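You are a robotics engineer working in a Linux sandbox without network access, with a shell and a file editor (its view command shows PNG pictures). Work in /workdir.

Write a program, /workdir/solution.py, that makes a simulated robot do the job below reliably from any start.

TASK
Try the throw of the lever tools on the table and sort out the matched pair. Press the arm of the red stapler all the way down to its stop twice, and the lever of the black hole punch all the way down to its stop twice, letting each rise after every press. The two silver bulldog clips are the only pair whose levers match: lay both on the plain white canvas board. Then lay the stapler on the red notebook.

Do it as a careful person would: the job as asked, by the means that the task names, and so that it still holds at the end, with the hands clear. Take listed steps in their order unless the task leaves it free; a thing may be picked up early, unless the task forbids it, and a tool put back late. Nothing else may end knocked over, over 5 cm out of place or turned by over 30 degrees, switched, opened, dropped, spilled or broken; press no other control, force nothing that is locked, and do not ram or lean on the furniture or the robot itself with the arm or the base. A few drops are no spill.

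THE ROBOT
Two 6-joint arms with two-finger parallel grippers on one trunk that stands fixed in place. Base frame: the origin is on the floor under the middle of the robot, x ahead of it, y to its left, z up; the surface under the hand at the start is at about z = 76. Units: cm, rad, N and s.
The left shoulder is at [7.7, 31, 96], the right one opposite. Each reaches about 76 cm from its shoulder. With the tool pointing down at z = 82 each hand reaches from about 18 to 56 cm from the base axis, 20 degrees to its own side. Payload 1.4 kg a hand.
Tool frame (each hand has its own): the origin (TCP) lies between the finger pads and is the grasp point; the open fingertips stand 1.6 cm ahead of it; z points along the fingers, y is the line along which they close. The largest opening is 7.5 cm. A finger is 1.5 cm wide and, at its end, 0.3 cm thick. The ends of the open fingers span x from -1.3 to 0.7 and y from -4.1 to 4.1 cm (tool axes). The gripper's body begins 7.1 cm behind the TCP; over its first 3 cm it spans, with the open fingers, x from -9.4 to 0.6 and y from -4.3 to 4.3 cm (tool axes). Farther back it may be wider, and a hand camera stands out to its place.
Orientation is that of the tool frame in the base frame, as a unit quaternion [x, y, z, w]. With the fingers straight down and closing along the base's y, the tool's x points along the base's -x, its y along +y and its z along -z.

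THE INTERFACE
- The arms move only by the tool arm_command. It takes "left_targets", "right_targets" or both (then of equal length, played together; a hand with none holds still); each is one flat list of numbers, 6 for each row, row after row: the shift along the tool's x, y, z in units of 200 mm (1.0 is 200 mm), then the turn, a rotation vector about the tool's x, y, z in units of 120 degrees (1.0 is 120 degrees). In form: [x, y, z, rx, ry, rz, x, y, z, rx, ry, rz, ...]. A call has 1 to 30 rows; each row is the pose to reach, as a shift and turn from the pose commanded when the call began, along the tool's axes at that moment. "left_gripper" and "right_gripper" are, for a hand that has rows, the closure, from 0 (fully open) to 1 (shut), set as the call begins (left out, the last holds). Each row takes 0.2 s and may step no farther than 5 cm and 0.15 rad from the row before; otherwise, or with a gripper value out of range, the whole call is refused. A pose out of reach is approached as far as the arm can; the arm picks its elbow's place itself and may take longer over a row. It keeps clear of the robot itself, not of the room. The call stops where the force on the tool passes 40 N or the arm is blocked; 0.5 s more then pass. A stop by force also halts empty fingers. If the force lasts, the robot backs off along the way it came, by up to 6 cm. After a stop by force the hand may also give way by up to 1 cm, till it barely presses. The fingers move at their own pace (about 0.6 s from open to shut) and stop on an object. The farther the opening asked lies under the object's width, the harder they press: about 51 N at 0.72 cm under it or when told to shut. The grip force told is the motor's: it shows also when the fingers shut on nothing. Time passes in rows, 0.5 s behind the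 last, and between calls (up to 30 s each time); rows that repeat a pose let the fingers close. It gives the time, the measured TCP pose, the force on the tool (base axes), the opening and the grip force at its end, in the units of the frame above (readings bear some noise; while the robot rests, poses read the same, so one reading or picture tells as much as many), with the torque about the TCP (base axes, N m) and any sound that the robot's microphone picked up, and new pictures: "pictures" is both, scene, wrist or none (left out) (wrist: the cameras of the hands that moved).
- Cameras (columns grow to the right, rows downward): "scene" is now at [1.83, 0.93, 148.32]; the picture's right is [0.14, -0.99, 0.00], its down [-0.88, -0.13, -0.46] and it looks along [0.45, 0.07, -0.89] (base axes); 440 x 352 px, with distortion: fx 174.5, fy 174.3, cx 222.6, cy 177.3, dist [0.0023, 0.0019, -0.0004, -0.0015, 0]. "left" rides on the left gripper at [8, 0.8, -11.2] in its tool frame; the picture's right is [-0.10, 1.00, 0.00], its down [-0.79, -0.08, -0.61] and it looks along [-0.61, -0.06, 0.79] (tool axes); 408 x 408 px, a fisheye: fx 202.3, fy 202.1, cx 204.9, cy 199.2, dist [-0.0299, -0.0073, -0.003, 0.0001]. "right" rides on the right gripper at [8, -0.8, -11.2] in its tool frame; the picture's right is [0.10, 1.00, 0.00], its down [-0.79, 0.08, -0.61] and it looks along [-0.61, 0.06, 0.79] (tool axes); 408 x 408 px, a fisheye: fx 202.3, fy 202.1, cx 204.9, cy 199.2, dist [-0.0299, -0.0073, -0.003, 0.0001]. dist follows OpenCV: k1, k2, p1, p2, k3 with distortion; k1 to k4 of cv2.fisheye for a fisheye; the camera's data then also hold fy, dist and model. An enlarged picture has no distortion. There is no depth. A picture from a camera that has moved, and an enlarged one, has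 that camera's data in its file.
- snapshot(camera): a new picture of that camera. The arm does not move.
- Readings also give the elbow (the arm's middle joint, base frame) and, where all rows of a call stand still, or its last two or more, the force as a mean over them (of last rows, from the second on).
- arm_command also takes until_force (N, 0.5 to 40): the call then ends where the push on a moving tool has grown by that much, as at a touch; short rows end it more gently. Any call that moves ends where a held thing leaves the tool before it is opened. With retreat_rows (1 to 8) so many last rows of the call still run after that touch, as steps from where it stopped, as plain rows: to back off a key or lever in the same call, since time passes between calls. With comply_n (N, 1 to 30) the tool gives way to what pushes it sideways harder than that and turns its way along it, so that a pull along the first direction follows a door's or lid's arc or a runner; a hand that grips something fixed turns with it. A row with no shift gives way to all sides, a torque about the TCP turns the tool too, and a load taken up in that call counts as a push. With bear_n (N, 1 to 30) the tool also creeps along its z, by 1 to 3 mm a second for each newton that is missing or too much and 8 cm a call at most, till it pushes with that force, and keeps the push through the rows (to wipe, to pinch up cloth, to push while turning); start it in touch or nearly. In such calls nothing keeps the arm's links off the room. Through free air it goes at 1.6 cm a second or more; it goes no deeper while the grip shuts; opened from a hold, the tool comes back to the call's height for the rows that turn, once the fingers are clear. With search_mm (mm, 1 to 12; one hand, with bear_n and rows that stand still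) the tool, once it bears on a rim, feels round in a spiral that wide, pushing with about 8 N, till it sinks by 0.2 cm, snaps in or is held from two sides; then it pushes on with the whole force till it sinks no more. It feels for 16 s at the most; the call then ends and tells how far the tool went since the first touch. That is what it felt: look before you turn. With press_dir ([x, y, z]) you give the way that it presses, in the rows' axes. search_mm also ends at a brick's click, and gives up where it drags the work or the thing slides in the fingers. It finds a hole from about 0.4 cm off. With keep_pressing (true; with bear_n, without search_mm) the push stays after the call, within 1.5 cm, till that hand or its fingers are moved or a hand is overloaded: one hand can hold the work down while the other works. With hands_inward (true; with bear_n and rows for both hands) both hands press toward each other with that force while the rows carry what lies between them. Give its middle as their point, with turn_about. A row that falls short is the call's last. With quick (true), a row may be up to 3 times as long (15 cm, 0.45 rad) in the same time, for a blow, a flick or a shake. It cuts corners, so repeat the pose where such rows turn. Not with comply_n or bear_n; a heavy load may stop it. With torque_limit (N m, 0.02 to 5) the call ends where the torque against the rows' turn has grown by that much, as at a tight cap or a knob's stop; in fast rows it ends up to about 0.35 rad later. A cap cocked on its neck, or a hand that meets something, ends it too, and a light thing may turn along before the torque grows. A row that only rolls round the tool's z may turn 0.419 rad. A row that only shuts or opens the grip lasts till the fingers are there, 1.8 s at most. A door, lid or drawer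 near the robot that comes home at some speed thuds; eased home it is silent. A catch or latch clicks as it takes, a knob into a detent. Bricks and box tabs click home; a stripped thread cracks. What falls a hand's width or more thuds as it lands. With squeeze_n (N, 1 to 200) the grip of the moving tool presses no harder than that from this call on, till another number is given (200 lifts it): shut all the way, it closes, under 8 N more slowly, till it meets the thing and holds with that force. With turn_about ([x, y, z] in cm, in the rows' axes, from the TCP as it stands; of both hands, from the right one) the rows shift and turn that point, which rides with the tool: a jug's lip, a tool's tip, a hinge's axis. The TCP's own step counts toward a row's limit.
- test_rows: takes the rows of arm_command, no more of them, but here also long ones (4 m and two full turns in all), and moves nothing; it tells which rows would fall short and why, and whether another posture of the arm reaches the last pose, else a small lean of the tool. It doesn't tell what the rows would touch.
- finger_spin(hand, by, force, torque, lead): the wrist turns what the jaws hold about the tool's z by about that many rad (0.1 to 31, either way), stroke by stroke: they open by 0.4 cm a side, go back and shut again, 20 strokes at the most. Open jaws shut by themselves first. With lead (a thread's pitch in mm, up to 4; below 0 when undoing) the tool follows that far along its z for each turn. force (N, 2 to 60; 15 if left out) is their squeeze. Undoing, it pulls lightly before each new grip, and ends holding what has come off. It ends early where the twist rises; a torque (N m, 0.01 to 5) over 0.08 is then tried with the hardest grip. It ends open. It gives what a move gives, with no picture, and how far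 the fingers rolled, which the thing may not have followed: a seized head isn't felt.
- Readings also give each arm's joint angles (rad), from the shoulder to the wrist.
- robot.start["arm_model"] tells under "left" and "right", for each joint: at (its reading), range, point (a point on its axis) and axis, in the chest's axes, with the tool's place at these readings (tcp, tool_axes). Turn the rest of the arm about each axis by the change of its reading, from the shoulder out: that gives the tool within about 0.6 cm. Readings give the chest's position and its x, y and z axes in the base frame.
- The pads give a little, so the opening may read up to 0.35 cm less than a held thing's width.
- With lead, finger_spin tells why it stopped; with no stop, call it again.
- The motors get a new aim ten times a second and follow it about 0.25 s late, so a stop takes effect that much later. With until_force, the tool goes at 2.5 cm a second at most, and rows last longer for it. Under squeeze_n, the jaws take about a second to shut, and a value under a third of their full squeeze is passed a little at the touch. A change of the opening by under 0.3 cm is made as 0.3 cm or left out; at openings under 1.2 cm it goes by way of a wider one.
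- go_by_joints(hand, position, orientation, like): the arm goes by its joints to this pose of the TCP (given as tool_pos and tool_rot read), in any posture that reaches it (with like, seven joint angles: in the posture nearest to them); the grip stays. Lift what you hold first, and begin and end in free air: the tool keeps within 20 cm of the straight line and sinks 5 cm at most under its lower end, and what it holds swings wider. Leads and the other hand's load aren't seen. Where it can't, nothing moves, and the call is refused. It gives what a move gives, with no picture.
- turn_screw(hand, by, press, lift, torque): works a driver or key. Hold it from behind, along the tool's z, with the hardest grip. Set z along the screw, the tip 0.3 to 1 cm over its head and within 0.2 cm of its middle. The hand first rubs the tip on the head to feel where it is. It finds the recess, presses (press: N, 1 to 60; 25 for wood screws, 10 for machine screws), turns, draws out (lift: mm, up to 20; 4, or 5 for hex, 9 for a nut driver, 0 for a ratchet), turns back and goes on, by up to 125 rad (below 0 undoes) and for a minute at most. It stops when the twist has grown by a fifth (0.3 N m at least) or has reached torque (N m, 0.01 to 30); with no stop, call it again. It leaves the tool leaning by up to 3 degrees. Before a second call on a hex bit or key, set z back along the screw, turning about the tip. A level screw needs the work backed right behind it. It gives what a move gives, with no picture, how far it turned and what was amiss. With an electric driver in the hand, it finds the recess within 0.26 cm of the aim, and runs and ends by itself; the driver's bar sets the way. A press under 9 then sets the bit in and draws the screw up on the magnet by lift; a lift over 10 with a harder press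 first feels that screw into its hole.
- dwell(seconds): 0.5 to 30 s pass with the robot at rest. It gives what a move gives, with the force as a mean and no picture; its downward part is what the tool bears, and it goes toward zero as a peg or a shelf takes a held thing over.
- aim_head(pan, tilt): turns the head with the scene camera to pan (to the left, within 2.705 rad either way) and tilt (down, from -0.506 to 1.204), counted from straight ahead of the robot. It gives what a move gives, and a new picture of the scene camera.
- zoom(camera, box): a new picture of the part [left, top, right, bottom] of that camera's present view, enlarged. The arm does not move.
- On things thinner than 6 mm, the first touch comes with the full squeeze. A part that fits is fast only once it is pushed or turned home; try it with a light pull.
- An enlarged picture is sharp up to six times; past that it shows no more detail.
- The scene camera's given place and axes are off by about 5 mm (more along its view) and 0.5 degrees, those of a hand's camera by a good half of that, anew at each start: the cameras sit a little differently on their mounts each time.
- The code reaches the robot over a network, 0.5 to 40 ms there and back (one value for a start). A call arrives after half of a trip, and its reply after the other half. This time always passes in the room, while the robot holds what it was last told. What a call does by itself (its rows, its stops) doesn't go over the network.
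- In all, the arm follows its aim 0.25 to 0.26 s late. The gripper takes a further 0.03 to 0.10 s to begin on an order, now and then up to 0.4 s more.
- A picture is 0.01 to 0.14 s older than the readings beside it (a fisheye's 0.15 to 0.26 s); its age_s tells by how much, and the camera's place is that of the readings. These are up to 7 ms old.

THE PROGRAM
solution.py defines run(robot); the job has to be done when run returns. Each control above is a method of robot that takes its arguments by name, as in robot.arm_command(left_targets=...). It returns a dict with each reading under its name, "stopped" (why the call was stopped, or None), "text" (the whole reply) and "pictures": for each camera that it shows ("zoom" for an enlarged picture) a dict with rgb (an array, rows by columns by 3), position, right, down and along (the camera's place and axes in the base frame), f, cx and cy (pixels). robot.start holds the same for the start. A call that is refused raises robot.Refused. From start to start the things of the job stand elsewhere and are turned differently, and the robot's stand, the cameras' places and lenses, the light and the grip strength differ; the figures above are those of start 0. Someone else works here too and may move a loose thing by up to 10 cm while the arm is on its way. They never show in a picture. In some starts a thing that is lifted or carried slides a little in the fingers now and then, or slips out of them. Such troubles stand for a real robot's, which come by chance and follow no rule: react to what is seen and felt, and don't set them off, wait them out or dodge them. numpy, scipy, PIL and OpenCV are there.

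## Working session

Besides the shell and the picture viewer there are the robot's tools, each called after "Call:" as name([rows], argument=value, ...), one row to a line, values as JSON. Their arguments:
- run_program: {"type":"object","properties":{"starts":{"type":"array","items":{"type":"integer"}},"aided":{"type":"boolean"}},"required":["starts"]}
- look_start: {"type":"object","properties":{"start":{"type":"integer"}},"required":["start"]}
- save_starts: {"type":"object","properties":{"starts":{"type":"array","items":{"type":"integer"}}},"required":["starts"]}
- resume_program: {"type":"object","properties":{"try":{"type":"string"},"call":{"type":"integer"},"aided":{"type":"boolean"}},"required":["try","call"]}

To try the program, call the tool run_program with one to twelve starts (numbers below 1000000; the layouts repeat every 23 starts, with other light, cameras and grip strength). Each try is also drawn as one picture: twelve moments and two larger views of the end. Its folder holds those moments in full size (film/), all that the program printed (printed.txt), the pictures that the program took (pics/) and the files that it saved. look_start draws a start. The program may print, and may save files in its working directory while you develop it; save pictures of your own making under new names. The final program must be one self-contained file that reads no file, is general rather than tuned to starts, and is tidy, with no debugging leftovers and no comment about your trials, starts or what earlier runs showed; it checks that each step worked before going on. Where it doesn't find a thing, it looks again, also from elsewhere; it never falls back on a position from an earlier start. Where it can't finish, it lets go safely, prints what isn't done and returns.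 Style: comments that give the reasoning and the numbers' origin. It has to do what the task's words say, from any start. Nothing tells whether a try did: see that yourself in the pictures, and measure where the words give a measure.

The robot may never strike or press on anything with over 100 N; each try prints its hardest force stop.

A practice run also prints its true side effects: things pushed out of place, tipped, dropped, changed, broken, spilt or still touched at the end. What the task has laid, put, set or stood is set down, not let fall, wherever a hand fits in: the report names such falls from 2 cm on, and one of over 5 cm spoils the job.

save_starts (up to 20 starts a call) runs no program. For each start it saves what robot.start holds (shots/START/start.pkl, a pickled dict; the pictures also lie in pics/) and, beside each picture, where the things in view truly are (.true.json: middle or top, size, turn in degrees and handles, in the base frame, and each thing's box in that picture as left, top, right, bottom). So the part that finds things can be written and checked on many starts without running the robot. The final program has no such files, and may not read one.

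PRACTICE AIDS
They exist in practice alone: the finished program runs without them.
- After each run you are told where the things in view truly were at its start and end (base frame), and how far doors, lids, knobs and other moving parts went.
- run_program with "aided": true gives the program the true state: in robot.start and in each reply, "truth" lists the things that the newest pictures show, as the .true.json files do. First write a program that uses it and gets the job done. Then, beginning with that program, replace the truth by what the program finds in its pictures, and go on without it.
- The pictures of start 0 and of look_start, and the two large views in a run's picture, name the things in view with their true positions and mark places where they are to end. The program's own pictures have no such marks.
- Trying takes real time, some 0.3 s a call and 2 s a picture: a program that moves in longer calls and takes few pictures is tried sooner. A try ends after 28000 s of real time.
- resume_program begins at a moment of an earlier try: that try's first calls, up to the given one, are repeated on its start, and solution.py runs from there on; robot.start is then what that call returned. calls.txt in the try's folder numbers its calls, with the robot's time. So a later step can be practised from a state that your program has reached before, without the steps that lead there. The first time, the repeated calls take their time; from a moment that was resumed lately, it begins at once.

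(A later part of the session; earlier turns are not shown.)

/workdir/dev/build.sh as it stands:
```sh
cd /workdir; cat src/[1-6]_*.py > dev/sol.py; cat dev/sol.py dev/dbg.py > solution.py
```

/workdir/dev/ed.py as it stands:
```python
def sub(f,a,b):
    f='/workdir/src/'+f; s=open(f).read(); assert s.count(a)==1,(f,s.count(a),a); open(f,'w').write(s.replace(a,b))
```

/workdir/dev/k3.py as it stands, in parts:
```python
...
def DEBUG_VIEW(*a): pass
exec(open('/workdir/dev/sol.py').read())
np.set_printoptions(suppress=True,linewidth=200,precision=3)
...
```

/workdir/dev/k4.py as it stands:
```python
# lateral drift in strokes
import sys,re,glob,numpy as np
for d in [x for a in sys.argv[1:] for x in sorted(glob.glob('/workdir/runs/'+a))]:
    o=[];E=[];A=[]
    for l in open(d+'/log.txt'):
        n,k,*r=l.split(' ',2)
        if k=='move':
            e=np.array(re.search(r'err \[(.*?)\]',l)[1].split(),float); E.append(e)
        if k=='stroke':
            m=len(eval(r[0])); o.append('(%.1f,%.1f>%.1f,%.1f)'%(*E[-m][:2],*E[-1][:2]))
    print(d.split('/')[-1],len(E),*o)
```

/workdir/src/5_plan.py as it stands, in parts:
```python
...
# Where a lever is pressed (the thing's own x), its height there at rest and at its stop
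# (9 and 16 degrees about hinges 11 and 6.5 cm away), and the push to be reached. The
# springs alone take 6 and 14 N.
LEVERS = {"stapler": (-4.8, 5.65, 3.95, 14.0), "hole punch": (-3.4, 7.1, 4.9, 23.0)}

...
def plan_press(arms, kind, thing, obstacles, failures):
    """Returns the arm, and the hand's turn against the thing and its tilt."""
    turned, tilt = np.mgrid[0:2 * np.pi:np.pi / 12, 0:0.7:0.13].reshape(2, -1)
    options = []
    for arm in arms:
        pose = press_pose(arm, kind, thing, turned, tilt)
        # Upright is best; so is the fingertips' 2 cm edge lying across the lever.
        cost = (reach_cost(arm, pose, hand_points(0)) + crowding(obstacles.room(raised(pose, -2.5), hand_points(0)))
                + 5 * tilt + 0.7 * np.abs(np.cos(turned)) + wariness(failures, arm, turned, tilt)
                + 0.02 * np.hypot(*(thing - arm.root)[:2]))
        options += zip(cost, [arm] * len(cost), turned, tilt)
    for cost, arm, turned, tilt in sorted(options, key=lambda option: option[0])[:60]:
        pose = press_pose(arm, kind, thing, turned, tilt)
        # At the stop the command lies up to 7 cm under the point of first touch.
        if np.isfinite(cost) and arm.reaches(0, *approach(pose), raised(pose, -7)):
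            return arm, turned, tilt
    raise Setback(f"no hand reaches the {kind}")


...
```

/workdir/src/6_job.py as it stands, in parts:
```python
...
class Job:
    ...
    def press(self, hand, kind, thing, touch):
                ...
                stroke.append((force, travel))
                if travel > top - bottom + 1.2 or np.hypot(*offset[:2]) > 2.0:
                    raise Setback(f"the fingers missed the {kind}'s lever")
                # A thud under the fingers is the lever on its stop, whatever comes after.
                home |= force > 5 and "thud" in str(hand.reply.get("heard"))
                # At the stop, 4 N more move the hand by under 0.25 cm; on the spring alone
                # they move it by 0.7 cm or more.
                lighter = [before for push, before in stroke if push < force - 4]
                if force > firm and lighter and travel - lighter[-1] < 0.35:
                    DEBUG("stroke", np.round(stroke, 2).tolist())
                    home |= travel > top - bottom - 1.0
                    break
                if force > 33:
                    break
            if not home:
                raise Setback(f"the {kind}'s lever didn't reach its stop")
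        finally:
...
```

Call:
run_program(starts=[327,5,14,301], aided=true)

```text
start 327: the program ran to its end; ended at 342 s after 204 calls; force stops 0; side effects: none; picture: runs/035_start327/film.png
truly, at the start (base frame, cm): stapler arm middle [33.2, 12.8, 80.1], turned to -0.0 degrees (shut 0.0, open 9.0); hole punch lever middle [63.6, -18.4, 81.8], turned to -0.0 degrees (shut 0.0, open 16.0); bulldog clip middle [38.2, 0.4, 76.8], turned 100.0 degrees; white canvas board middle [45.4, -12.0, 76.1], turned 130.0 degrees; bulldog clip middle [50.1, -21.9, 76.8], turned -12.0 degrees; stapler middle [33.4, 12.7, 77.6], turned 162.0 degrees; spare journal middle [71.7, 1.4, 76.7], turned 150.0 degrees; clip lever middle [38.0, 1.6, 77.3], turned to -31.0 degrees (shut -31.0, open 30.0); ribbon offcut middle [42.6, 24.4, 76.2], its own corners [[40.1, 24.3, 76.2], [44.5, 23.2, 76.2], [45.0, 24.5, 76.2], [40.7, 25.5, 76.2]], 100% lying open; large peach paint tube middle [52.8, 30.1, 77.4], turned -45.0 degrees; large pink paint tube middle [56.2, 26.1, 77.4], turned -37.0 degrees; white mixing dish middle [36.4, 46.3, 77.7], turned -45.0 degrees; tube cap middle [62.6, 28.4, 77.9], turned 145.0 degrees; hole punch middle [64.3, -17.7, 78.0], turned -45.0 degrees
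truly, at the end (base frame, cm): stapler arm middle [70.7, 1.4, 81.5], turned to -0.0 degrees (shut 0.0, open 9.0); hole punch lever middle [63.7, -18.4, 81.8], turned to -0.0 degrees (shut 0.0, open 16.0); bulldog clip middle [47.8, -9.8, 77.1], turned 41.0 degrees; white canvas board middle [45.4, -12.0, 76.1], turned 130.0 degrees; bulldog clip middle [43.0, -13.8, 77.1], turned 40.0 degrees; stapler middle [70.9, 1.5, 79.0], turned -150.0 degrees; spare journal middle [71.7, 1.4, 76.7], turned 150.0 degrees; white mixing dish middle [36.4, 46.3, 77.7], turned -45.0 degrees; large white paint tube middle [15.0, 52.7, 77.3], turned -46.0 degrees; grey mixing dish middle [31.1, 53.8, 77.7], turned -45.0 degrees; nozzle cap middle [21.7, 59.2, 78.2], turned -46.0 degrees; large yellow paint tube middle [10.2, 57.4, 77.3], turned -45.0 degrees; nozzle cap middle [16.8, 64.1, 78.2], turned -45.0 degrees; green mixing dish middle [27.9, 64.0, 77.7], turned -45.0 degrees; brown board card middle [44.9, 54.8, 76.1], turned -53.0 degrees; cream board card middle [38.2, 62.9, 76.1], turned -39.0 degrees
truly, parts that move: stapler arm turns from 0 (shut) to 9 (open) degrees: -0 at the start, -0 to 9 on the way, -0 at the end; hole punch lever turns from 0 (shut) to 16 (open) degrees: -0 at the start, -0 to 16 on the way, -0 at the end; clip lever turns from -31 (shut) to 30 (open) degrees: -31 at the start, -31 to -31 on the way, -31 at the end; clip lever turns from -31 (shut) to 30 (open) degrees: -31 at the start, -31 to -31 on the way, -31 at the end; clip lever turns from -31 (shut) to 30 (open) degrees: -31 at the start, -31 to -31 on the way, -31 at the end; clip lever turns from -31 (shut) to 30 (open) degrees: -31 at the start, -31 to -31 on the way, -31 at the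 end; clip lever turns from -31 (shut) to 30 (open) degrees: -31 at the start, -31 to -31 on the way, -31 at the end; clip lever turns from -31 (shut) to 30 (open) degrees: -31 at the start, -31 to -31 on the way, -31 at the end
Done: both levers pressed twice, both clips on the board, the stapler on the notebook.

start 5: the program ran to its end; ended at 369 s after 219 calls; force stops 0; side effects: none; picture: runs/035_start5/film.png
truly, at the start (base frame, cm): stapler arm middle [33.2, 12.8, 80.1], turned to -0.0 degrees (shut 0.0, open 9.0); hole punch lever middle [63.6, -18.5, 81.8], turned to -0.0 degrees (shut 0.0, open 16.0); bulldog clip middle [38.2, 0.4, 76.8], turned 100.0 degrees; white canvas board middle [45.4, -12.0, 76.1], turned 130.0 degrees; bulldog clip middle [50.1, -21.9, 76.8], turned -12.0 degrees; stapler middle [33.4, 12.7, 77.6], turned 162.0 degrees; spare journal middle [71.7, 1.4, 76.7], turned 150.0 degrees; clip lever middle [38.0, 1.6, 77.3], turned to -31.0 degrees (shut -31.0, open 30.0); ribbon offcut middle [42.6, 24.4, 76.2], its own corners [[40.1, 24.3, 76.2], [44.5, 23.2, 76.2], [45.0, 24.5, 76.2], [40.7, 25.5, 76.2]], 100% lying open; large peach paint tube middle [52.8, 30.1, 77.4], turned -45.0 degrees; large pink paint tube middle [56.2, 26.1, 77.4], turned -37.0 degrees; white mixing dish middle [36.4, 46.3, 77.7], turned -45.0 degrees; tube cap middle [62.6, 28.4, 77.9], turned 145.0 degrees; hole punch middle [64.3, -17.7, 78.0], turned -45.0 degrees
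truly, at the end (base frame, cm): stapler arm middle [71.7, 1.5, 81.5], turned to -0.0 degrees (shut 0.0, open 9.0); hole punch lever middle [63.7, -18.4, 81.8], turned to -0.0 degrees (shut 0.0, open 16.0); bulldog clip middle [47.7, -10.2, 77.1], turned 40.0 degrees; white canvas board middle [45.4, -12.0, 76.1], turned 130.0 degrees; bulldog clip middle [42.9, -14.2, 77.1], turned 42.0 degrees; stapler middle [71.8, 1.6, 79.0], turned -150.0 degrees; spare journal middle [71.7, 1.4, 76.7], turned 150.0 degrees; large white paint tube middle [15.0, 52.6, 77.3], turned -46.0 degrees; white mixing dish middle [36.4, 46.3, 77.7], turned -45.0 degrees; grey mixing dish middle [31.1, 53.7, 77.7], turned -45.0 degrees; nozzle cap middle [21.7, 59.1, 78.2], turned -46.0 degrees; large yellow paint tube middle [10.2, 57.4, 77.3], turned -45.0 degrees; nozzle cap middle [16.8, 64.1, 78.2], turned -45.0 degrees; green mixing dish middle [27.9, 64.0, 77.7], turned -45.0 degrees; brown board card middle [44.9, 54.8, 76.1], turned -53.0 degrees; cream board card middle [38.2, 62.9, 76.1], turned -39.0 degrees
truly, parts that move: stapler arm turns from 0 (shut) to 9 (open) degrees: -0 at the start, -0 to 9 on the way, -0 at the end; hole punch lever turns from 0 (shut) to 16 (open) degrees: -0 at the start, -0 to 16 on the way, -0 at the end; clip lever turns from -31 (shut) to 30 (open) degrees: -31 at the start, -31 to -31 on the way, -31 at the end; clip lever turns from -31 (shut) to 30 (open) degrees: -31 at the start, -31 to -31 on the way, -31 at the end; clip lever turns from -31 (shut) to 30 (open) degrees: -31 at the start, -31 to -31 on the way, -31 at the end; clip lever turns from -31 (shut) to 30 (open) degrees: -31 at the start, -31 to -31 on the way, -31 at the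 end; clip lever turns from -31 (shut) to 30 (open) degrees: -31 at the start, -31 to -31 on the way, -31 at the end; clip lever turns from -31 (shut) to 30 (open) degrees: -31 at the start, -31 to -31 on the way, -31 at the end
Setback: the right arm stopped: stopped in row 10 (right hand): the held thing left the tool; the commanded pose is now the measured one
Done: both levers pressed twice, both clips on the board, the stapler on the notebook.

start 14: the program ran to its end; ended at 260 s after 160 calls; force stops 0; side effects: none; picture: runs/035_start14/film.png
truly, at the start (base frame, cm): stapler arm middle [41.3, 15.4, 80.2], turned to -0.0 degrees (shut 0.0, open 9.0); hole punch lever middle [41.9, -23.0, 81.8], turned to -0.0 degrees (shut 0.0, open 16.0); bulldog clip middle [28.4, 4.5, 76.8], turned -56.0 degrees; white canvas board middle [42.0, -7.0, 76.2], turned -124.0 degrees; bulldog clip middle [25.9, -5.1, 76.8], turned -31.0 degrees; stapler middle [41.2, 15.5, 77.7], turned -19.0 degrees; spare journal middle [63.7, -14.0, 76.7], turned -170.0 degrees; clip lever middle [26.9, -5.7, 77.3], turned to -31.0 degrees (shut -31.0, open 30.0); clip lever middle [29.1, 3.5, 77.3], turned to -31.0 degrees (shut -31.0, open 30.0); hole punch middle [43.0, -23.0, 78.0], turned -90.0 degrees; wide flat brush middle [59.7, -29.1, 76.7], turned 0.0 degrees; large white paint tube middle [57.8, 61.6, 77.3], turned -91.0 degrees; ribbon offcut middle [57.3, 22.1, 76.2], its own corners [[55.5, 23.8, 76.2], [57.8, 19.9, 76.2], [59.1, 20.5, 76.2], [56.8, 24.3, 76.2]], 100% lying open
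truly, at the end (base frame, cm): stapler arm middle [62.0, -13.1, 81.5], turned to -0.0 degrees (shut 0.0, open 9.0); hole punch lever middle [41.9, -23.0, 81.8], turned to -0.0 degrees (shut 0.0, open 16.0); bulldog clip middle [39.8, -5.6, 77.2], turned -33.0 degrees; white canvas board middle [42.0, -7.0, 76.2], turned -124.0 degrees; bulldog clip middle [45.9, -8.4, 77.2], turned -33.0 degrees; stapler middle [61.9, -13.0, 79.0], turned -51.0 degrees; spare journal middle [63.7, -14.0, 76.7], turned -170.0 degrees; hole punch middle [43.0, -23.0, 78.0], turned -90.0 degrees; large white paint tube middle [57.8, 61.6, 77.3], turned -91.0 degrees; ribbon offcut middle [57.3, 22.1, 76.2], its own corners [[55.5, 23.8, 76.2], [57.8, 19.9, 76.2], [59.1, 20.5, 76.2], [56.8, 24.3, 76.2]], 100% lying open; clip lever middle [40.8, -6.3, 77.6], turned to -31.0 degrees (shut -31.0, open 30.0); wide flat brush middle [59.7, -29.1, 76.7], turned 0.0 degrees; clip lever middle [46.9, -9.1, 77.7], turned to -31.0 degrees (shut -31.0, open 30.0)
truly, parts that move: stapler arm turns from 0 (shut) to 9 (open) degrees: -0 at the start, -0 to 9 on the way, -0 at the end; hole punch lever turns from 0 (shut) to 16 (open) degrees: -0 at the start, -0 to 16 on the way, -0 at the end; clip lever turns from -31 (shut) to 30 (open) degrees: -31 at the start, -31 to -31 on the way, -31 at the end; clip lever turns from -31 (shut) to 30 (open) degrees: -31 at the start, -31 to -31 on the way, -31 at the end; wide flat brush bristles turns from -45 (shut) to 45 (open) degrees: 0.1 at the start, 0.1 to 0.1 on the way, 0.1 at the end; clip lever turns from -31 (shut) to 30 (open) degrees: -31 at the start, -31 to -31 on the way, -31 at the end; clip lever turns from -31 (shut) to 30 (open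) degrees: -31 at the start, -31 to -31 on the way, -31 at the end; clip lever turns from -31 (shut) to 30 (open) degrees: -31 at the start, -31 to -31 on the way, -31 at the end
Done: both levers pressed twice, both clips on the board, the stapler on the notebook.

start 301: the program ran to its end; ended at 283 s after 174 calls; force stops 0; side effects: none; picture: runs/035_start301/film.png
truly, at the start (base frame, cm): stapler arm middle [44.4, 19.6, 80.1], turned to -0.0 degrees (shut 0.0, open 9.0); hole punch lever middle [46.9, -18.0, 81.8], turned to -0.0 degrees (shut 0.0, open 16.0); bulldog clip middle [31.9, 21.4, 76.8], turned -38.0 degrees; white canvas board middle [47.7, -4.8, 76.2], turned -86.0 degrees; bulldog clip middle [39.5, 3.9, 76.8], turned 162.0 degrees; stapler middle [44.4, 19.7, 77.6], turned -90.0 degrees; spare journal middle [66.8, -3.1, 76.7], turned 178.0 degrees; clip lever middle [38.4, 4.2, 77.3], turned to -31.0 degrees (shut -31.0, open 30.0); hole punch middle [48.0, -18.0, 78.0], turned -90.0 degrees; clip lever middle [32.8, 20.6, 77.3], turned to -31.0 degrees (shut -31.0, open 30.0)
truly, at the end (base frame, cm): stapler arm middle [66.7, -0.9, 81.5], turned to -0.0 degrees (shut 0.0, open 9.0); hole punch lever middle [46.9, -18.0, 81.8], turned to -0.0 degrees (shut 0.0, open 16.0); bulldog clip middle [51.0, -3.8, 77.2], turned -27.0 degrees; white canvas board middle [47.7, -4.8, 76.2], turned -86.0 degrees; bulldog clip middle [44.8, -5.0, 77.1], turned -174.0 degrees; stapler middle [66.6, -0.8, 79.0], turned -49.0 degrees; spare journal middle [66.8, -3.1, 76.7], turned 178.0 degrees; hole punch middle [48.0, -18.0, 78.0], turned -90.0 degrees
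truly, parts that move: stapler arm turns from 0 (shut) to 9 (open) degrees: -0 at the start, -0 to 9 on the way, -0 at the end; hole punch lever turns from 0 (shut) to 16 (open) degrees: -0 at the start, -0 to 16 on the way, -0 at the end; clip lever turns from -31 (shut) to 30 (open) degrees: -31 at the start, -31 to -31 on the way, -31 at the end; clip lever turns from -31 (shut) to 30 (open) degrees: -31 at the start, -31 to -31 on the way, -31 at the end; clip lever turns from -31 (shut) to 30 (open) degrees: -31 at the start, -31 to -31 on the way, -31 at the end; wide flat brush bristles turns from -45 (shut) to 45 (open) degrees: 0.1 at the start, 0.1 to 0.1 on the way, 0.1 at the end; clip lever turns from -31 (shut) to 30 (open) degrees: -31 at the start, -31 to -31 on the way, -31 at the end; clip lever turns from -31 (shut) to 30 (open) degrees: -31 at the start, -31 to -31 on the way, -31 at the end
Setback: the clip is not where it was
Done: both levers pressed twice, both clips on the board, the stapler on the notebook.
```

```bash
cd /workdir && python dev/k4.py '035_*'; python dev/s.py '035_*' | cut -c1-330; grep -h stroke runs/035_start5/log.txt | cut -c1-330
```

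```text
035_start14 125 (-0.1,0.2>-0.4,0.3) (-0.2,-0.1>-0.4,0.1) (0.2,0.1>-0.5,0.1) (-0.2,-0.0>-0.8,-0.1)
035_start301 133 (0.1,0.0>0.1,0.3) (-0.0,0.1>0.0,0.4) (0.1,0.1>-0.7,-0.1) (-0.1,-0.1>-0.8,-0.2)
035_start327 163 (0.2,-0.1>0.2,-0.1) (0.2,-0.1>0.2,-0.2) (0.4,0.1>-0.5,-0.1) (0.3,-0.0>-0.5,-0.2)
035_start5 172 (0.2,-0.0>0.2,-0.1) (0.3,-0.1>0.3,-0.2) (0.1,0.1>-0.6,-0.2) (0.3,0.0>-0.6,-0.1)
035_start14 st0.87 st0.88 P16N/1.8t st0.86 st0.89 P16N/1.8t ho0.89 ho0.88 P23N/2.0t ho0.91 ho0.88 P23N/2.0t 
   72:cl c1.3r t0.15 cl0.71 cl0.67 w5.0 bo0.95 
   100:cl c1.5r t0 cl0.68 cl0.63 w5.0 bo0.81 
   129:st c6.4l t0.87 st0.59 st0.51 w3.52 no0.77
035_start301 st0.84 st0.86 P17N/1.6t st0.85 st0.86 P16N/1.7t ho0.82 ho0.79 P26N/2.3t ho0.8 ho0.8 P25N/2.3t 
   76:cl c1.4r t0.3 cl0.03 [78: the clip is not where it was] 
   86:cl c1.5l t0.3 cl0.77 cl0.72 w4.98 bo0.89 
   113:cl c3.6l t0.45 cl0.65 cl0.68 w4.98 bo0.79 
   146:st c6.3l t0.87 st0.65 st0.58 w3.53 no0.8(0.5)
035_start327 st0.87 st0.87 P17N/1.7t st0.87 st0.88 P14N/1.6t ho0.79 ho0.73 P25N/2.9t ho0.77 ho0.74 P23N/2.8t 
   87:cl c1.7r t0.45 cl0.71 cl0.68 w4.97 bo0.91 
   114:cl c1.6r t0.15 cl0.64 cl0.64 w5.0 bo0.89 
   144:st c4.9l t0 st0.84 st0.85 w3.46 
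   175:st c5.0r t0.87 st0.67(0.6) st0.63 w3.46 no0.76(0.4)
035_start5 st0.88 st0.89 P14N/1.6t st0.88 st0.89 P17N/1.6t ho0.82 ho0.8 P24N/2.6t ho0.82 ho0.79 P23N/2.6t 
   87:cl c1.6r t0.3 cl0.67 cl0.69 w4.99 bo0.88 
   115:cl c1.6r t0.15 cl0.64 cl0.6 w4.99 bo0.86 
   144:st c5.1l t0 st0.84 st0.85 w3.44 
   175:st c5.7r t0.87 st0.6(0.8) st0.57(0.4) w3.44 <183:stopped in row 10 (right hand): the held thing left the tool; the commanded pose is now the measured one  []> [184: the right arm stopped: stopped in row 10 (right hand): the held thing left the tool; the commanded pose is now the measured one] 
   192:st c8.1r t0.87 st0.61(0.5) st0.58 w3.44 NOREG no0.77
20 stroke [[4.54, 0.66], [5.35, 1.3], [10.5, 1.48], [14.08, 1.61]]
30 stroke [[4.85, 0.6], [5.56, 1.19], [9.53, 1.49], [13.56, 1.58], [17.19, 1.64]]
59 stroke [[5.02, 0.29], [6.72, 0.63], [6.48, 0.56], [7.37, 0.93], [8.75, 1.32], [10.79, 1.59], [12.68, 2.1], [14.27, 2.14], [16.21, 2.18], [16.36, 2.24], [19.44, 2.29], [20.37, 2.35], [22.13, 2.4], [23.79, 2.57]]
78 stroke [[3.79, 0.09], [5.68, 0.48], [6.71, 0.68], [7.48, 0.76], [9.41, 1.44], [10.84, 1.57], [11.9, 1.88], [13.31, 2.06], [15.31, 2.21], [17.64, 2.24], [18.12, 2.3], [20.01, 2.34], [21.48, 2.4], [23.01, 2.6]]
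```

```bash
cd /workdir/dev && cat > /tmp/e3.py <<'EOF'
import sys; sys.path.insert(0,'/workdir/dev')
from ed import sub
sub('6_job.py','if force > firm and lighter and','if (home or force > firm) and lighter and')
sub('5_plan.py','''and the push to be reached. The
# springs alone take 6 and 14 N.''','''and a push that surely gets it there:
# the springs alone take 6 and 14 N.''')
sub('5_plan.py','(-3.4, 7.1, 4.9, 23.0)','(-3.4, 7.1, 4.9, 20.0)')
sub('5_plan.py','''        # At the stop the command lies up to 7 cm under the point of first touch.
''','''        # At the stop the command lies some 7 cm under the point of first touch.
''')
EOF
python /tmp/e3.py && cd .. && sh dev/build.sh && sed -n 8,14p src/5_plan.py; grep -h stroke runs/03[45]_*/log.txt | python -c "
import sys,ast
for l in sys.stdin:
    s=ast.literal_eval(l.split(' ',2)[2]); print(' '.join(f'{f:.0f}/{t:.1f}' for f,t in s))
" | sort | uniq | head -40; cat dev/final.py
```

```text
# Where a lever is pressed (the thing's own x), its height there at rest and at its stop
# (9 and 16 degrees about hinges 11 and 6.5 cm away), and a push that surely gets it there:
# the springs alone take 6 and 14 N.
LEVERS = {"stapler": (-4.8, 5.65, 3.95, 14.0), "hole punch": (-3.4, 7.1, 4.9, 20.0)}

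# How things are held. point: on the thing; depth: how far behind the fingertips that sits;
# width: of the thing there; flips: the hand's turns against the thing; shifts: along the thing.
3/0.2 3/0.4 4/0.5 6/0.9 8/1.4 9/1.7 11/2.1 11/2.3 14/2.5 16/2.5 16/2.5 18/2.6 20/2.6 22/2.7 23/2.9
3/0.3 4/0.7 5/0.8 6/1.1 8/1.3 9/1.7 11/2.0 12/2.4 15/2.5 16/2.6 18/2.6 20/2.6 21/2.7 22/2.8 25/3.0
3/0.3 5/0.8 6/0.9 7/1.1 8/1.6 10/1.8 11/2.1 13/2.4 14/2.5 17/2.5 17/2.5 20/2.6 22/2.7 23/2.7 24/2.9
3/0.4 5/1.1 7/1.6 12/1.6 16/1.6
3/0.6 5/1.3 7/1.9 11/1.9 16/2.0
3/0.7 5/1.3 6/1.8 12/1.9 16/2.0
3/0.7 5/1.4 11/1.8 16/1.8
4/0.1 6/0.5 7/0.7 7/0.8 9/1.4 11/1.6 12/1.9 13/2.1 15/2.2 18/2.2 18/2.3 20/2.3 21/2.4 23/2.6
4/0.2 6/0.6 8/1.1 10/1.6 13/2.1 17/2.1 20/2.2 24/2.2
4/0.3 3/0.5 5/0.8 8/1.0 9/1.5 10/1.7 11/2.2 12/2.4 14/2.5 16/2.5 18/2.5 19/2.6 22/2.7 23/2.9
4/0.3 4/0.6 6/0.7 6/0.9 9/1.3 9/1.6 11/2.0 13/2.3 13/2.4 15/2.4 17/2.5 19/2.5 21/2.6 22/2.7 25/2.9
4/0.4 6/1.2 9/1.6 13/1.6 17/1.6
4/0.5 5/1.2 9/1.6 13/1.7 17/1.8
4/0.6 5/1.2 8/1.6 13/1.6 16/1.7
4/0.6 5/1.2 9/1.5 14/1.6
4/0.6 5/1.4 11/1.7 16/1.8
4/0.6 6/1.2 8/1.6 13/1.6 16/1.7
4/0.6 6/1.2 9/1.6 13/1.7 18/1.7
4/0.8 6/1.5 11/1.7 16/1.8
4/0.8 6/1.6 12/1.7 16/1.8
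5/0.1 7/0.6 10/1.1 13/1.7 17/2.0 23/2.0
5/0.3 7/0.6 6/0.6 7/0.9 9/1.3 11/1.6 13/2.1 14/2.1 16/2.2 16/2.2 19/2.3 20/2.4 22/2.4 24/2.6
5/0.3 7/0.7 9/1.2 11/1.6 13/2.1 18/2.1 22/2.2 26/2.3
5/0.3 8/0.8 9/1.2 11/1.7 15/2.1 18/2.1 22/2.2 25/2.3
5/0.4 6/0.6 6/0.8 7/1.0 8/1.4 10/1.6 12/2.1 12/2.3 14/2.4 17/2.4 18/2.5 19/2.5 21/2.6 23/2.8
5/0.5 5/1.1 8/1.5 13/1.6 17/1.7
5/0.6 6/1.2 10/1.5 14/1.6 17/1.6
5/0.7 5/1.3 10/1.5 14/1.6
6/0.2 8/0.8 10/1.3 12/1.9 18/2.0 23/2.0 27/2.2
6/0.2 9/0.8 10/1.4 13/1.9 19/1.9 23/2.0
6/0.3 7/0.8 9/1.2 12/1.8 15/2.1 19/2.2 23/2.2 26/2.3
6/0.3 8/0.9 11/1.5 13/1.9 18/2.0 24/2.0
import re,glob
s=''.join(open(f).read() for f in sorted(glob.glob('/workdir/src/[1-6]_*.py')))
s=''.join(l for l in s.splitlines(True) if not re.match(r'\s*DEBUG',l))
open('/workdir/solution.py','w').write(s.rstrip('\n')+'\n')
```

```bash
cd /workdir && cat src/2_cam.py
```

```text
# ---------------------------------------------------------------- cameras

# The mapped part of the table covers all that the arms reach in front of the robot.
MAP_X, MAP_Y, MAP_SCALE = (12.0, 88.0), (-48.0, 48.0), 6.0
MAP_SIZE = (int(np.ptp(MAP_X) * MAP_SCALE), int(np.ptp(MAP_Y) * MAP_SCALE))


def project(cam, points):
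    """Pixels (column, row) of points. The head camera's slight distortion is left out:
    everything is measured in its enlarged pictures, which have none."""
    d = np.asarray(points, float) - cam["position"]
    x, y, z = d @ cam["right"], d @ cam["down"], d @ cam["along"]
    if cam.get("model") == "fisheye":
        r = np.hypot(x, y) + 1e-9
        angle = np.minimum(np.arctan2(r, z), 1.5)
        scale = angle * np.polyval([*cam["dist"][::-1], 1], angle ** 2) / r
    else:
        scale = 1 / np.maximum(z, 1e-3)
    return np.stack([cam["cx"] + cam["f"] * x * scale,
                     cam["cy"] + cam.get("fy", cam["f"]) * y * scale], -1)


def rays(cam, pixels):
    x = (pixels[..., 0] - cam["cx"]) / cam["f"]
    y = (pixels[..., 1] - cam["cy"]) / cam.get("fy", cam["f"])
    z = np.ones_like(x)
    if cam.get("model") == "fisheye":
        r = angle = np.hypot(x, y) + 1e-9
        for _ in range(6):
            angle = np.minimum(r / np.polyval([*cam["dist"][::-1], 1], angle ** 2), 1.5)
        z = r / np.tan(angle)
    return np.stack([x, y, z], -1) @ np.array([cam["right"], cam["down"], cam["along"]])


def on_table(cam, pixels):
    """Where the rays of these pixels meet the table."""
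    ray = rays(cam, pixels)
    return cam["position"] + ray * (TABLE - cam["position"][2]) / np.minimum(ray[..., 2:], -1e-3)


def pixel_grid(shape):
    return np.dstack(np.meshgrid(np.arange(shape[1]), np.arange(shape[0]))).astype(float)


def looking_down(eye):
    """A made-up camera at eye whose picture of the table is the map."""
    return {"position": np.asarray(eye, float), "right": np.array([0.0, -1, 0]),
            "down": np.array([-1.0, 0, 0]), "along": -UP, "f": MAP_SCALE * (eye[2] - TABLE),
            "cx": (MAP_Y[1] - eye[1]) * MAP_SCALE, "cy": (MAP_X[1] - eye[0]) * MAP_SCALE}


MAP_POINTS = on_table(looking_down((0, 0, 150)), pixel_grid(MAP_SIZE))


def sample(cam, image, points):
    """What cam's image shows at a grid of points; 0 outside it."""
    pixels = project(cam, points).astype(np.float32)
    return cv2.remap(image.astype(np.float32), pixels[..., 0], pixels[..., 1], cv2.INTER_LINEAR)


def shifted(cam, change):
    """The camera moved by change[:3] and turned by the rotation vector change[3:]."""
    axes = {name: turn(change[3:]) @ cam[name] for name in ("right", "down", "along")}
    return {**cam, **axes, "position": cam["position"] + change[:3]}


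def blur(image, sigma):
    return cv2.GaussianBlur(image.astype(np.float32), (0, 0), sigma)


def grow(mask, radius):
    disc = cv2.getStructuringElement(cv2.MORPH_ELLIPSE, (2 * int(radius) + 1,) * 2)
    return cv2.dilate(mask.astype(np.uint8), disc) > 0


def shrink(mask, radius):
    return ~grow(~mask, radius)


def paint(image, pixels, value):
    """Fills the convex hull of pixels, to a sixteenth of a pixel."""
    hull = cv2.convexHull(np.rint(np.clip(pixels, -2000, 2000) * 16).astype(np.int32))
    cv2.fillConvexPoly(image, hull, value, cv2.LINE_8, 4)


def edges(image, strong):
    """Edge direction as a doubled angle, so that it makes no difference which side is the
    lighter; its length tends to 1 for slopes over strong."""
    gx, gy = cv2.Sobel(image, -1, 1, 0) / 8, cv2.Sobel(image, -1, 0, 1) / 8
    xx, yy, xy = (np.atleast_3d(g).mean(2) for g in (gx * gx, gy * gy, gx * gy))
    power = xx + yy + 1e-9
    return np.dstack([xx - yy, 2 * xy]) * (np.tanh(np.sqrt(power) / strong) / power)[..., None]


class View:
    """A picture made ready for finding things. Its colours are given as multiples of the
    table's wood, which takes out each camera's brightness and cast."""

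    def __init__(self, cam, colours, seen):
        self.cam, self.colours, self.seen = cam, colours, seen
        # The 0.04 keeps the grain of black pixels from looking like colour.
        r, g, b = cv2.split(np.log(blur(colours, 0.7) + 0.04) - np.float32(np.log(1.04)))
        # In these logarithms, (r - g, b - g) is (-0.19, 0.28) for grey and white, (-0.13,
        # 0.20) for the paper and (0.52, 0.26) for the stapler. So redness is within 0.05 of 0
        # for all that is wood, paper or grey. The glossy notebook has 0.7, but only 0.1 where
        # it mirrors the light.
        redness = (r - g) + 0.65 * (b - g)
        lit = ramp(r, -1.1, -0.8)
        red = ramp(redness, 0.14, 0.28) * lit
        # So for the notebook the threshold follows the strongest redness within about a cm.
        faint = blur(redness, 1.0)
        least = np.maximum(0.055, 0.3 * cv2.dilate(faint * lit, np.ones((13, 13))))
        pink = ramp(faint, least, 2.2 * least) * lit
        grey = ramp(b - g, 0.13, 0.22) * ramp(-r, -0.02, 0.15)
        dark = np.maximum(ramp(-r, 0.45, 0.8), grey) * (1 - red)
        self.colour = {
            "red": red,
            "pink": pink,
            "scarlet": ramp(redness, 0.25, 0.45) * lit,
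            "dark": dark,
            "white": ramp(b, 0.2, 0.4) * (1 - pink) * (0.5 + 0.5 * ramp(b - g, 0.2, 0.25)),
        }
        # Lightness and hue, scaled so that shadows and the wood's grain stay under about 0.5.
        self.tone = np.dstack([r / 0.6, (r - g) / 0.2, (b - g) / 0.2])
        self.edges = edges(np.log(blur(colours, 0.9) + 0.2), 0.035)

    def top_down(self):
        return View(looking_down(self.cam["position"]), sample(self.cam, self.colours, MAP_POINTS),
                    sample(self.cam, self.seen, MAP_POINTS) > 0.99)


def make_map(whole, tiles):
    """Joins the head camera's enlarged pictures into one View from above."""
    overview = sample(whole, whole["rgb"], MAP_POINTS)
    rgb, weight = 1e-3 * overview, 1e-3
    for tile in tiles:
        part = sample(tile, tile["rgb"], MAP_POINTS)
        inside = sample(tile, np.ones(tile["rgb"].shape[:2]), MAP_POINTS) > 0.999
        # Each picture has an exposure of its own.
        usable = inside & (overview.min(2) > 40) & (overview.max(2) < 245)
        part *= np.median(overview[usable] / (part[usable] + 0.1), 0)
        feather = cv2.distanceTransform(inside.astype(np.uint8), cv2.DIST_L1, 3).clip(0, 30)[..., None]
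        rgb, weight = rgb + feather * part, weight + feather
    rgb /= weight
    # Of the bright pixels, the wood is the third that has the least blue.
    bright = rgb[rgb[..., 0] > 0.6 * np.percentile(rgb[..., 0], 85)]
    yellowness = bright[:, 1] / (bright[:, 2] + 1)
    low, high = np.percentile(yellowness, (65, 90))
    colours = rgb / np.median(bright[(yellowness > low) & (yellowness < high)], 0)
    # The table is the hull of the largest bright region. The dark beyond its edge is left
    # out, or it would pass for part of a clip lying there.
    regions, _ = ndimage.label(shrink(blur(colours[..., 0], 1) > 0.6, 2))
    largest = regions == 1 + np.bincount(regions.ravel())[1:].argmax()
    table = np.zeros(MAP_SIZE, np.uint8)
    paint(table, np.argwhere(largest)[:, ::-1], 1)
    return View(looking_down(whole["position"]), colours, table > 0)


def mount_error(shots):
    """How far a hand camera truly sits from its given place, in the tool's axes: the shift at
    which the edges of the open fingers, dark against the table, are where the pictures show
    them. shots: pictures, each with the tool's position and axes."""
    finger, outward = [], []
    for sign, corners in zip((-1, 1), FINGER_EDGES):
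        finger += [np.linspace(a, b, 6, endpoint=False) for a, b in zip(corners, corners[1:])]
        outward += [(0, 0.12 * sign, 0)] * 6 * (len(corners) - 1)
    points, outward = (np.r_[part, part * (1, -1, 1)] for part in (np.concatenate(finger), np.array(outward)))
    best = np.zeros(3)
    for step in (0.15, 0.04):
        shifts = best + step * np.mgrid[-10:11, -7:8, -12:13].reshape(3, -1).T
        contrast = 0
        for cam, position, axes in shots:
            light = blur(cam["rgb"].mean(2), 0.8)
            for sign in (1, -1):
                contrast += sign * sample(cam, light, (points + sign * outward - shifts[:, None]) @ axes.T + position)
        best = shifts[contrast.sum(1).argmax()]
    return best


def texture(colours):
    """Grain and spots, without shading and at an even contrast."""
    log = np.log(colours + 0.07)
    return np.tanh((blur(log, 1.2) - blur(log, 4.5)) / 0.04)


def match_patches(cam, detail, usable, table, reach):
    """Compares patches of a hand picture with the map as cam would see it. Returns their
    middles and, for each, the likeness at all shifts up to reach pixels."""
    half = 10
    points = on_table(cam, pixel_grid(usable.shape))
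    # Beyond 55 cm the table is seen at too flat an angle.
    known = (sample(table.cam, table.seen, points) > 0.99) & (
        np.linalg.norm(points - cam["position"], axis=2) < 55)
    expected = texture(sample(table.cam, table.colours, points)) * shrink(known, 3)[..., None]
    expected = np.pad(expected, ((reach, reach), (reach, reach), (0, 0)))
    good = shrink(usable & known, half + 2)
    middles = [(x, y) for y in range(half, good.shape[0] - half, 12)
               for x in range(half, good.shape[1] - half, 12) if good[y, x]]
    far = half + 1 + 2 * reach
    likeness = [cv2.matchTemplate(expected[y - half:y + far, x - half:x + far],
                                  detail[y - half:y + half + 1, x - half:x + half + 1],
                                  cv2.TM_CCOEFF_NORMED) for x, y in middles]
    return np.array(middles), np.array(likeness)


def peak(likeness):
    """The best shift to a fraction of a pixel, and a weight matrix that is small along the
    wood's grain, where the shift is not determined. None if nothing matches."""
    row, col = np.unravel_index(likeness.argmax(), likeness.shape)
    if likeness[row, col] < 0.45 or min(row, col) == 0 or max(row, col) == len(likeness) - 1:
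        return None
    q = likeness[row - 1:row + 2, col - 1:col + 2]
    slope = np.array([q[1, 2] - q[1, 0], q[2, 1] - q[0, 1]]) / 2
    mixed = (q[2, 2] + q[0, 0] - q[0, 2] - q[2, 0]) / 4
    sharpness, axes = np.linalg.eigh(-np.array([[q[1, 2] + q[1, 0] - 2 * q[1, 1], mixed],
                                                [mixed, q[2, 1] + q[0, 1] - 2 * q[1, 1]]]))
    sharpness = np.maximum(sharpness, 1e-3)
    shift = np.array([col, row]) - len(likeness) // 2 + np.clip(axes @ (slope @ axes / sharpness), -1, 1)
    return shift, (axes * np.sqrt(sharpness / 0.1)) @ axes.T


def register(cam, usable, table):
    """The change of a hand camera's pose that makes its picture agree with the map, or None."""
    detail = texture(cam["rgb"] / np.float32(170))
    # First a vote among all turns up to 7 degrees, which move the picture by up to 28 px.
    reach = 28
    middles, likeness = match_patches(cam, detail, usable, table, reach)
    if len(middles) < 20:
        return None
    points = on_table(cam, middles)
    flow = np.stack([(project(shifted(cam, 1e-3 * axis), points) - middles) / 1e-3
                     for axis in np.eye(6)[3:]], -1)
    turns = np.radians(np.mgrid[-7:7.1:0.5, -7:7.1:0.5, -7:7.1:0.5].reshape(3, -1).T)
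    at = np.clip(np.rint(reach - np.einsum("pij,tj->tpi", flow, turns)), 0, 2 * reach).astype(int)
    votes = ndimage.maximum_filter(np.maximum(likeness, 0) ** 2, (1, 3, 3))
    change = np.r_[0, 0, 0, turns[votes[np.arange(len(middles)), at[..., 1], at[..., 0]].sum(1).argmax()]]
    # Then all six values. Things that stand up from the table fall out as outliers.
    for reach in (7, 4):
        guess = shifted(cam, change)
        middles, likeness = match_patches(guess, detail, usable, table, reach)
        matches = [(middle, *found) for middle, found in zip(middles, map(peak, likeness)) if found]
        if len(matches) < 20:
            return None
        middles, shifts, weights = map(np.array, zip(*matches))
        points = on_table(guess, middles + shifts)

        def misfit(trial):
            error = np.einsum("pij,pj->pi", weights, project(shifted(cam, trial), points) - middles)
            return np.r_[error.ravel(), 0.5 * trial[:3]]

        fit = least_squares(misfit, change, loss="cauchy", f_scale=0.5, x_scale=[0.3] * 3 + [0.01] * 3)
        change = fit.x
    agreeing = np.linalg.norm(fit.fun[:-3].reshape(-1, 2), axis=1) < 1
    return change if agreeing.sum() >= 20 and agreeing.mean() > 0.5 else None
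```

```bash
cd /workdir && cat src/3_find.py; python dev/final.py; awk 'length>120{print FILENAME": "FNR}' solution.py; python -m pyflakes solution.py 2>&1 | head; wc solution.py; grep -n -i -E "debug|trial|layout|start [0-9]" solution.py
```

```text
# ---------------------------------------------------------------- finding things

# Least likeness at which a thing counts as found. Its colours alone or its edges alone can
# give 0.5 at the most, so both have to agree.
FOUND = 0.55


class Outline:
    """How a thing at a pose would look in a camera, within a window of its picture."""

    def __init__(self, cam, kind, pose, base=0.0):
        parts = [(colour, project(cam, placed(corners + base * UP, pose))) for colour, corners in SHAPES[kind]]
        corners = np.clip(np.concatenate([pixels for _, pixels in parts]), -100, 700)
        # The thing is compared with a rim of about 0.9 cm around it.
        gauge = project(cam, placed([(0, 0, 0), (0, 0.7, 0), (0.7, 0, 0)], pose))
        rim = int(np.clip(0.9 * np.linalg.norm(np.ptp(gauge, axis=0)), 3, 10))
        self.low = np.floor(corners.min(0)).astype(int) - rim - 1
        self.size = np.ceil(corners.max(0)).astype(int) + rim + 2 - self.low
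        self.names = list(dict.fromkeys(colour for colour, _ in parts))
        # Drawn three times too large and then reduced, so that the edges lie between pixels.
        labels = np.zeros(3 * self.size[::-1], np.uint8)
        for colour, pixels in parts:
            paint(labels, 3 * (pixels - self.low) + 1, 1 + self.names.index(colour))
        self.areas = np.dstack([cv2.resize((labels == 1 + i).astype(np.float32), tuple(self.size),
                                           interpolation=cv2.INTER_AREA) for i in range(len(self.names))])
        whole = self.areas.sum(2)
        self.rim = grow(whole > 0.5, rim) * (1 - whole)
        self.edges = edges(blur(self.areas, 0.6), 0.5)
        # On the notebook, red around the stapler says nothing against it.
        self.ground = "scarlet" if base == TARGETS["notebook"][1] else None

    def window(self, image, spare):
        image = image.view(np.uint8) if image.dtype == bool else image
        return cv2.warpAffine(image, np.c_[np.eye(2), spare - self.low], tuple(self.size + 2 * spare),
                              flags=cv2.INTER_NEAREST).astype(np.float32)

    def showing(self, view, name, spare):
        """How much each pixel of the window looks like that colour. Bright steel has none of
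        its own: it is what differs from the ground around it, being darker or greyer."""
        if name != "metal":
            return self.window(view.colour[name], spare)
        tone, around = self.window(view.tone, spare), self.window(view.seen, spare) > 0
        around &= np.pad(self.areas[..., 0], spare) == 0
        ground = np.median(tone[around], 0) if around.any() else 0
        return ramp(np.linalg.norm(tone - ground, axis=2), 0.5, 1.1)

    def likeness(self, view, spare=0):
        """From 0 to 1, for all shifts up to spare pixels: half of it for the colours being
        inside the outline and not around it, half for edges that run along it."""
        seen = self.window(view.seen, spare)

        def total(image, weights):
            if spare:
                return cv2.matchTemplate(image, weights.astype(np.float32), cv2.TM_CCORR)
            return np.array([[(image * weights).sum()]])

        def share(value, weights):
            # What is hidden doesn't count, but at least half of the thing has to show.
            return value / np.maximum(total(seen, weights), 0.5 * weights.sum() + 1e-6)

        whole, colour = self.areas.sum(2), 0
        for name, area in zip(self.names, np.moveaxis(self.areas, 2, 0)):
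            image = self.showing(view, name, spare).astype(np.float32) * seen
            colour += share(total(image, area), whole)
            if name != self.ground:
                colour -= share(total(image, self.rim), self.rim) * area.sum() / (whole.sum() + 1e-6)
        along = total(self.window(view.edges, spare) * seen[..., None], self.edges)
        return (colour + share(along, np.linalg.norm(self.edges, axis=2))) / 2


def refine(view, kind, pose, base=0.0, steps=(0.4, 0.2, 0.1)):
    """Climbs from pose to the best fit nearby. Returns the likeness and the pose."""
    def likeness(trial):
        return Outline(view.cam, kind, trial, base).likeness(view).item()

    # A turn is scaled so that it moves the thing's ends as far as a shift does.
    radius = max(np.abs(corners[:, :2]).max() for _, corners in SHAPES[kind])
    moves = [s * m for m in np.diag([1, 1, 1 / radius]) for s in (1, -1)]
    best = likeness(pose), np.array(pose, float)
    for step in steps:
        for _ in range(6):
            trials = [best[1] + step * spin(move, pose[2]) for move in moves]
            better = max(((likeness(trial), trial) for trial in trials), key=lambda fit: fit[0])
            if better[0] <= best[0]:
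                break
            best = better
    return best


def fit_near(view, kind, spot, base=0.0):
    """The best fit at any yaw within a few cm of spot, in a view from above."""
    spare = int(MAP_SCALE * {"clip": 2, "notebook": 8}.get(kind, 4))
    fits = []
    for yaw in np.radians(np.arange(0, 180 if kind in TARGETS else 360, 10 if kind == "clip" else 6)):
        likeness = Outline(view.cam, kind, (*spot, yaw), base).likeness(view, spare)
        shift = np.array(np.unravel_index(likeness.argmax(), likeness.shape)) - spare
        fits.append((likeness.max(), (*(spot - shift / MAP_SCALE), yaw)))
    fits.sort(reverse=True)
    if fits[0][0] < 0.6 * FOUND:
        return fits[0][0], np.array(fits[0][1])
    # An outline can fit nearly as well the other way round, so the best such pose competes.
    other = next(pose for _, pose in fits if abs(wrap(pose[2] - fits[0][1][2])) > 0.7)
    return max((refine(view, kind, pose, base) for pose in (fits[0][1], other)), key=lambda fit: fit[0])


def within_reach(kind, spot):
    """Nothing of the job is out of the arms' reach, while much clutter is."""
    x, y = spot[..., 0], np.abs(spot[..., 1])
    return (np.hypot(x - 6, y - 30) < {"clip": 66, "notebook": 90}.get(kind, 74)) & (y < 42.5)


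def likely_spots(view, kind, free, notebooks, count):
    """The strongest patches of the thing's main colour and about its size."""
    width = {"clip": 1.2, "stapler": 1.5}.get(kind, 3.0) * MAP_SCALE
    image = view.colour["dark" if kind == "clip" else SHAPES[kind][-1][0]] * free
    if kind == "stapler":
        # On the notebook, only the bit of its dark base that the arm doesn't hide stands out.
        for pose in notebooks:
            area = cover(view, "notebook", pose)
            image = np.where(grow(area, 2), grow((view.colour["dark"] > 0.5) & shrink(area, 5), 10), image)
    if kind == "board":
        # The paper is nearly as white, but a little darker in blue. Clips on it are filled in.
        image = cv2.morphologyEx(image * blur(view.colours[..., 2], 4), cv2.MORPH_CLOSE, np.ones((27, 27)))
    strength = blur(image, width) - 0.5 * blur(image, 2.5 * width)
    strength *= within_reach(kind, MAP_POINTS)
    spots = []
    for _ in range(count):
        row, col = np.unravel_index(strength.argmax(), strength.shape)
        if strength[row, col] < 0.08:
            break
        spots.append(MAP_POINTS[row, col, :2])
        cv2.circle(strength, (int(col), int(row)), int(2.5 * width), 0, -1)
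    return spots


def cover(view, kind, pose, base=0.0):
    """The pixels of a view that a thing hides."""
    mask = np.zeros(view.seen.shape, np.uint8)
    for _, corners in SHAPES[kind]:
        paint(mask, project(view.cam, placed(corners + base * UP, pose)), 1)
    return mask > 0


def inset(points, target, pose):
    """How far points (..., 2) lie inside the edges of the board or notebook."""
    return (TARGETS[target][0] - np.abs(spin(points - pose[:2], -pose[2]))).min(-1)


def support(things, spot):
    """Height above the table of the surface at spot."""
    return max([height for target, (_, height) in TARGETS.items()
                for pose in things.get(target, ()) if inset(np.asarray(spot[:2]), target, pose) > 0], default=0.0)


def find_things(view, hints):
    """All things of the job in a view from above, as lists of poses by kind. hints are
    where things were seen or laid last; they have to fit too, but are preferred a little."""
    things, free = {}, view.seen.copy()
    for kind, wanted, tries in (("notebook", 1, 3), ("board", 1, 4), ("hole punch", 1, 3),
                                ("stapler", 1, 6), ("clip", 2, 10)):
        fits = [refine(view, kind, pose, support(things, pose)) for pose in hints.get(kind, ())]
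        fits = [(likeness + 0.05, pose) for likeness, pose in fits]
        if sum(likeness > FOUND + 0.15 for likeness, _ in fits) < wanted:
            fits += [fit_near(view, kind, spot, support(things, spot))
                     for spot in likely_spots(view, kind, free, things.get("notebook", ()), tries)]
        things[kind] = []
        for likeness, pose in sorted(fits, key=lambda fit: -fit[0]):
            DEBUG("fit", kind, round(float(likeness), 2), np.round(pose, 2))
            hidden = cover(view, kind, pose, support(things, pose))
            apart = all(np.hypot(*(pose - other)[:2]) > 2.5 for other in things[kind])
            # A clip's outline also fits parts of the larger dark things.
            alone = kind != "clip" or (hidden & free).sum() > 0.5 * hidden.sum()
            if likeness > FOUND and apart and alone and within_reach(kind, pose) and len(things[kind]) < wanted:
                things[kind].append(pose)
                if kind in ("hole punch", "stapler"):
                    free &= ~grow(hidden, 3)
    return things


python3.13: No module named pyflakes
 1499 10049 77907 solution.py
392:        def misfit(trial):
393:            error = np.einsum("pij,pj->pi", weights, project(shifted(cam, trial), points) - middles)
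394:            return np.r_[error.ravel(), 0.5 * trial[:3]]
474:    def likeness(trial):
475:        return Outline(view.cam, kind, trial, base).likeness(view).item()
483:            trials = [best[1] + step * spin(move, pose[2]) for move in moves]
484:            better = max(((likeness(trial), trial) for trial in trials), key=lambda fit: fit[0])
```

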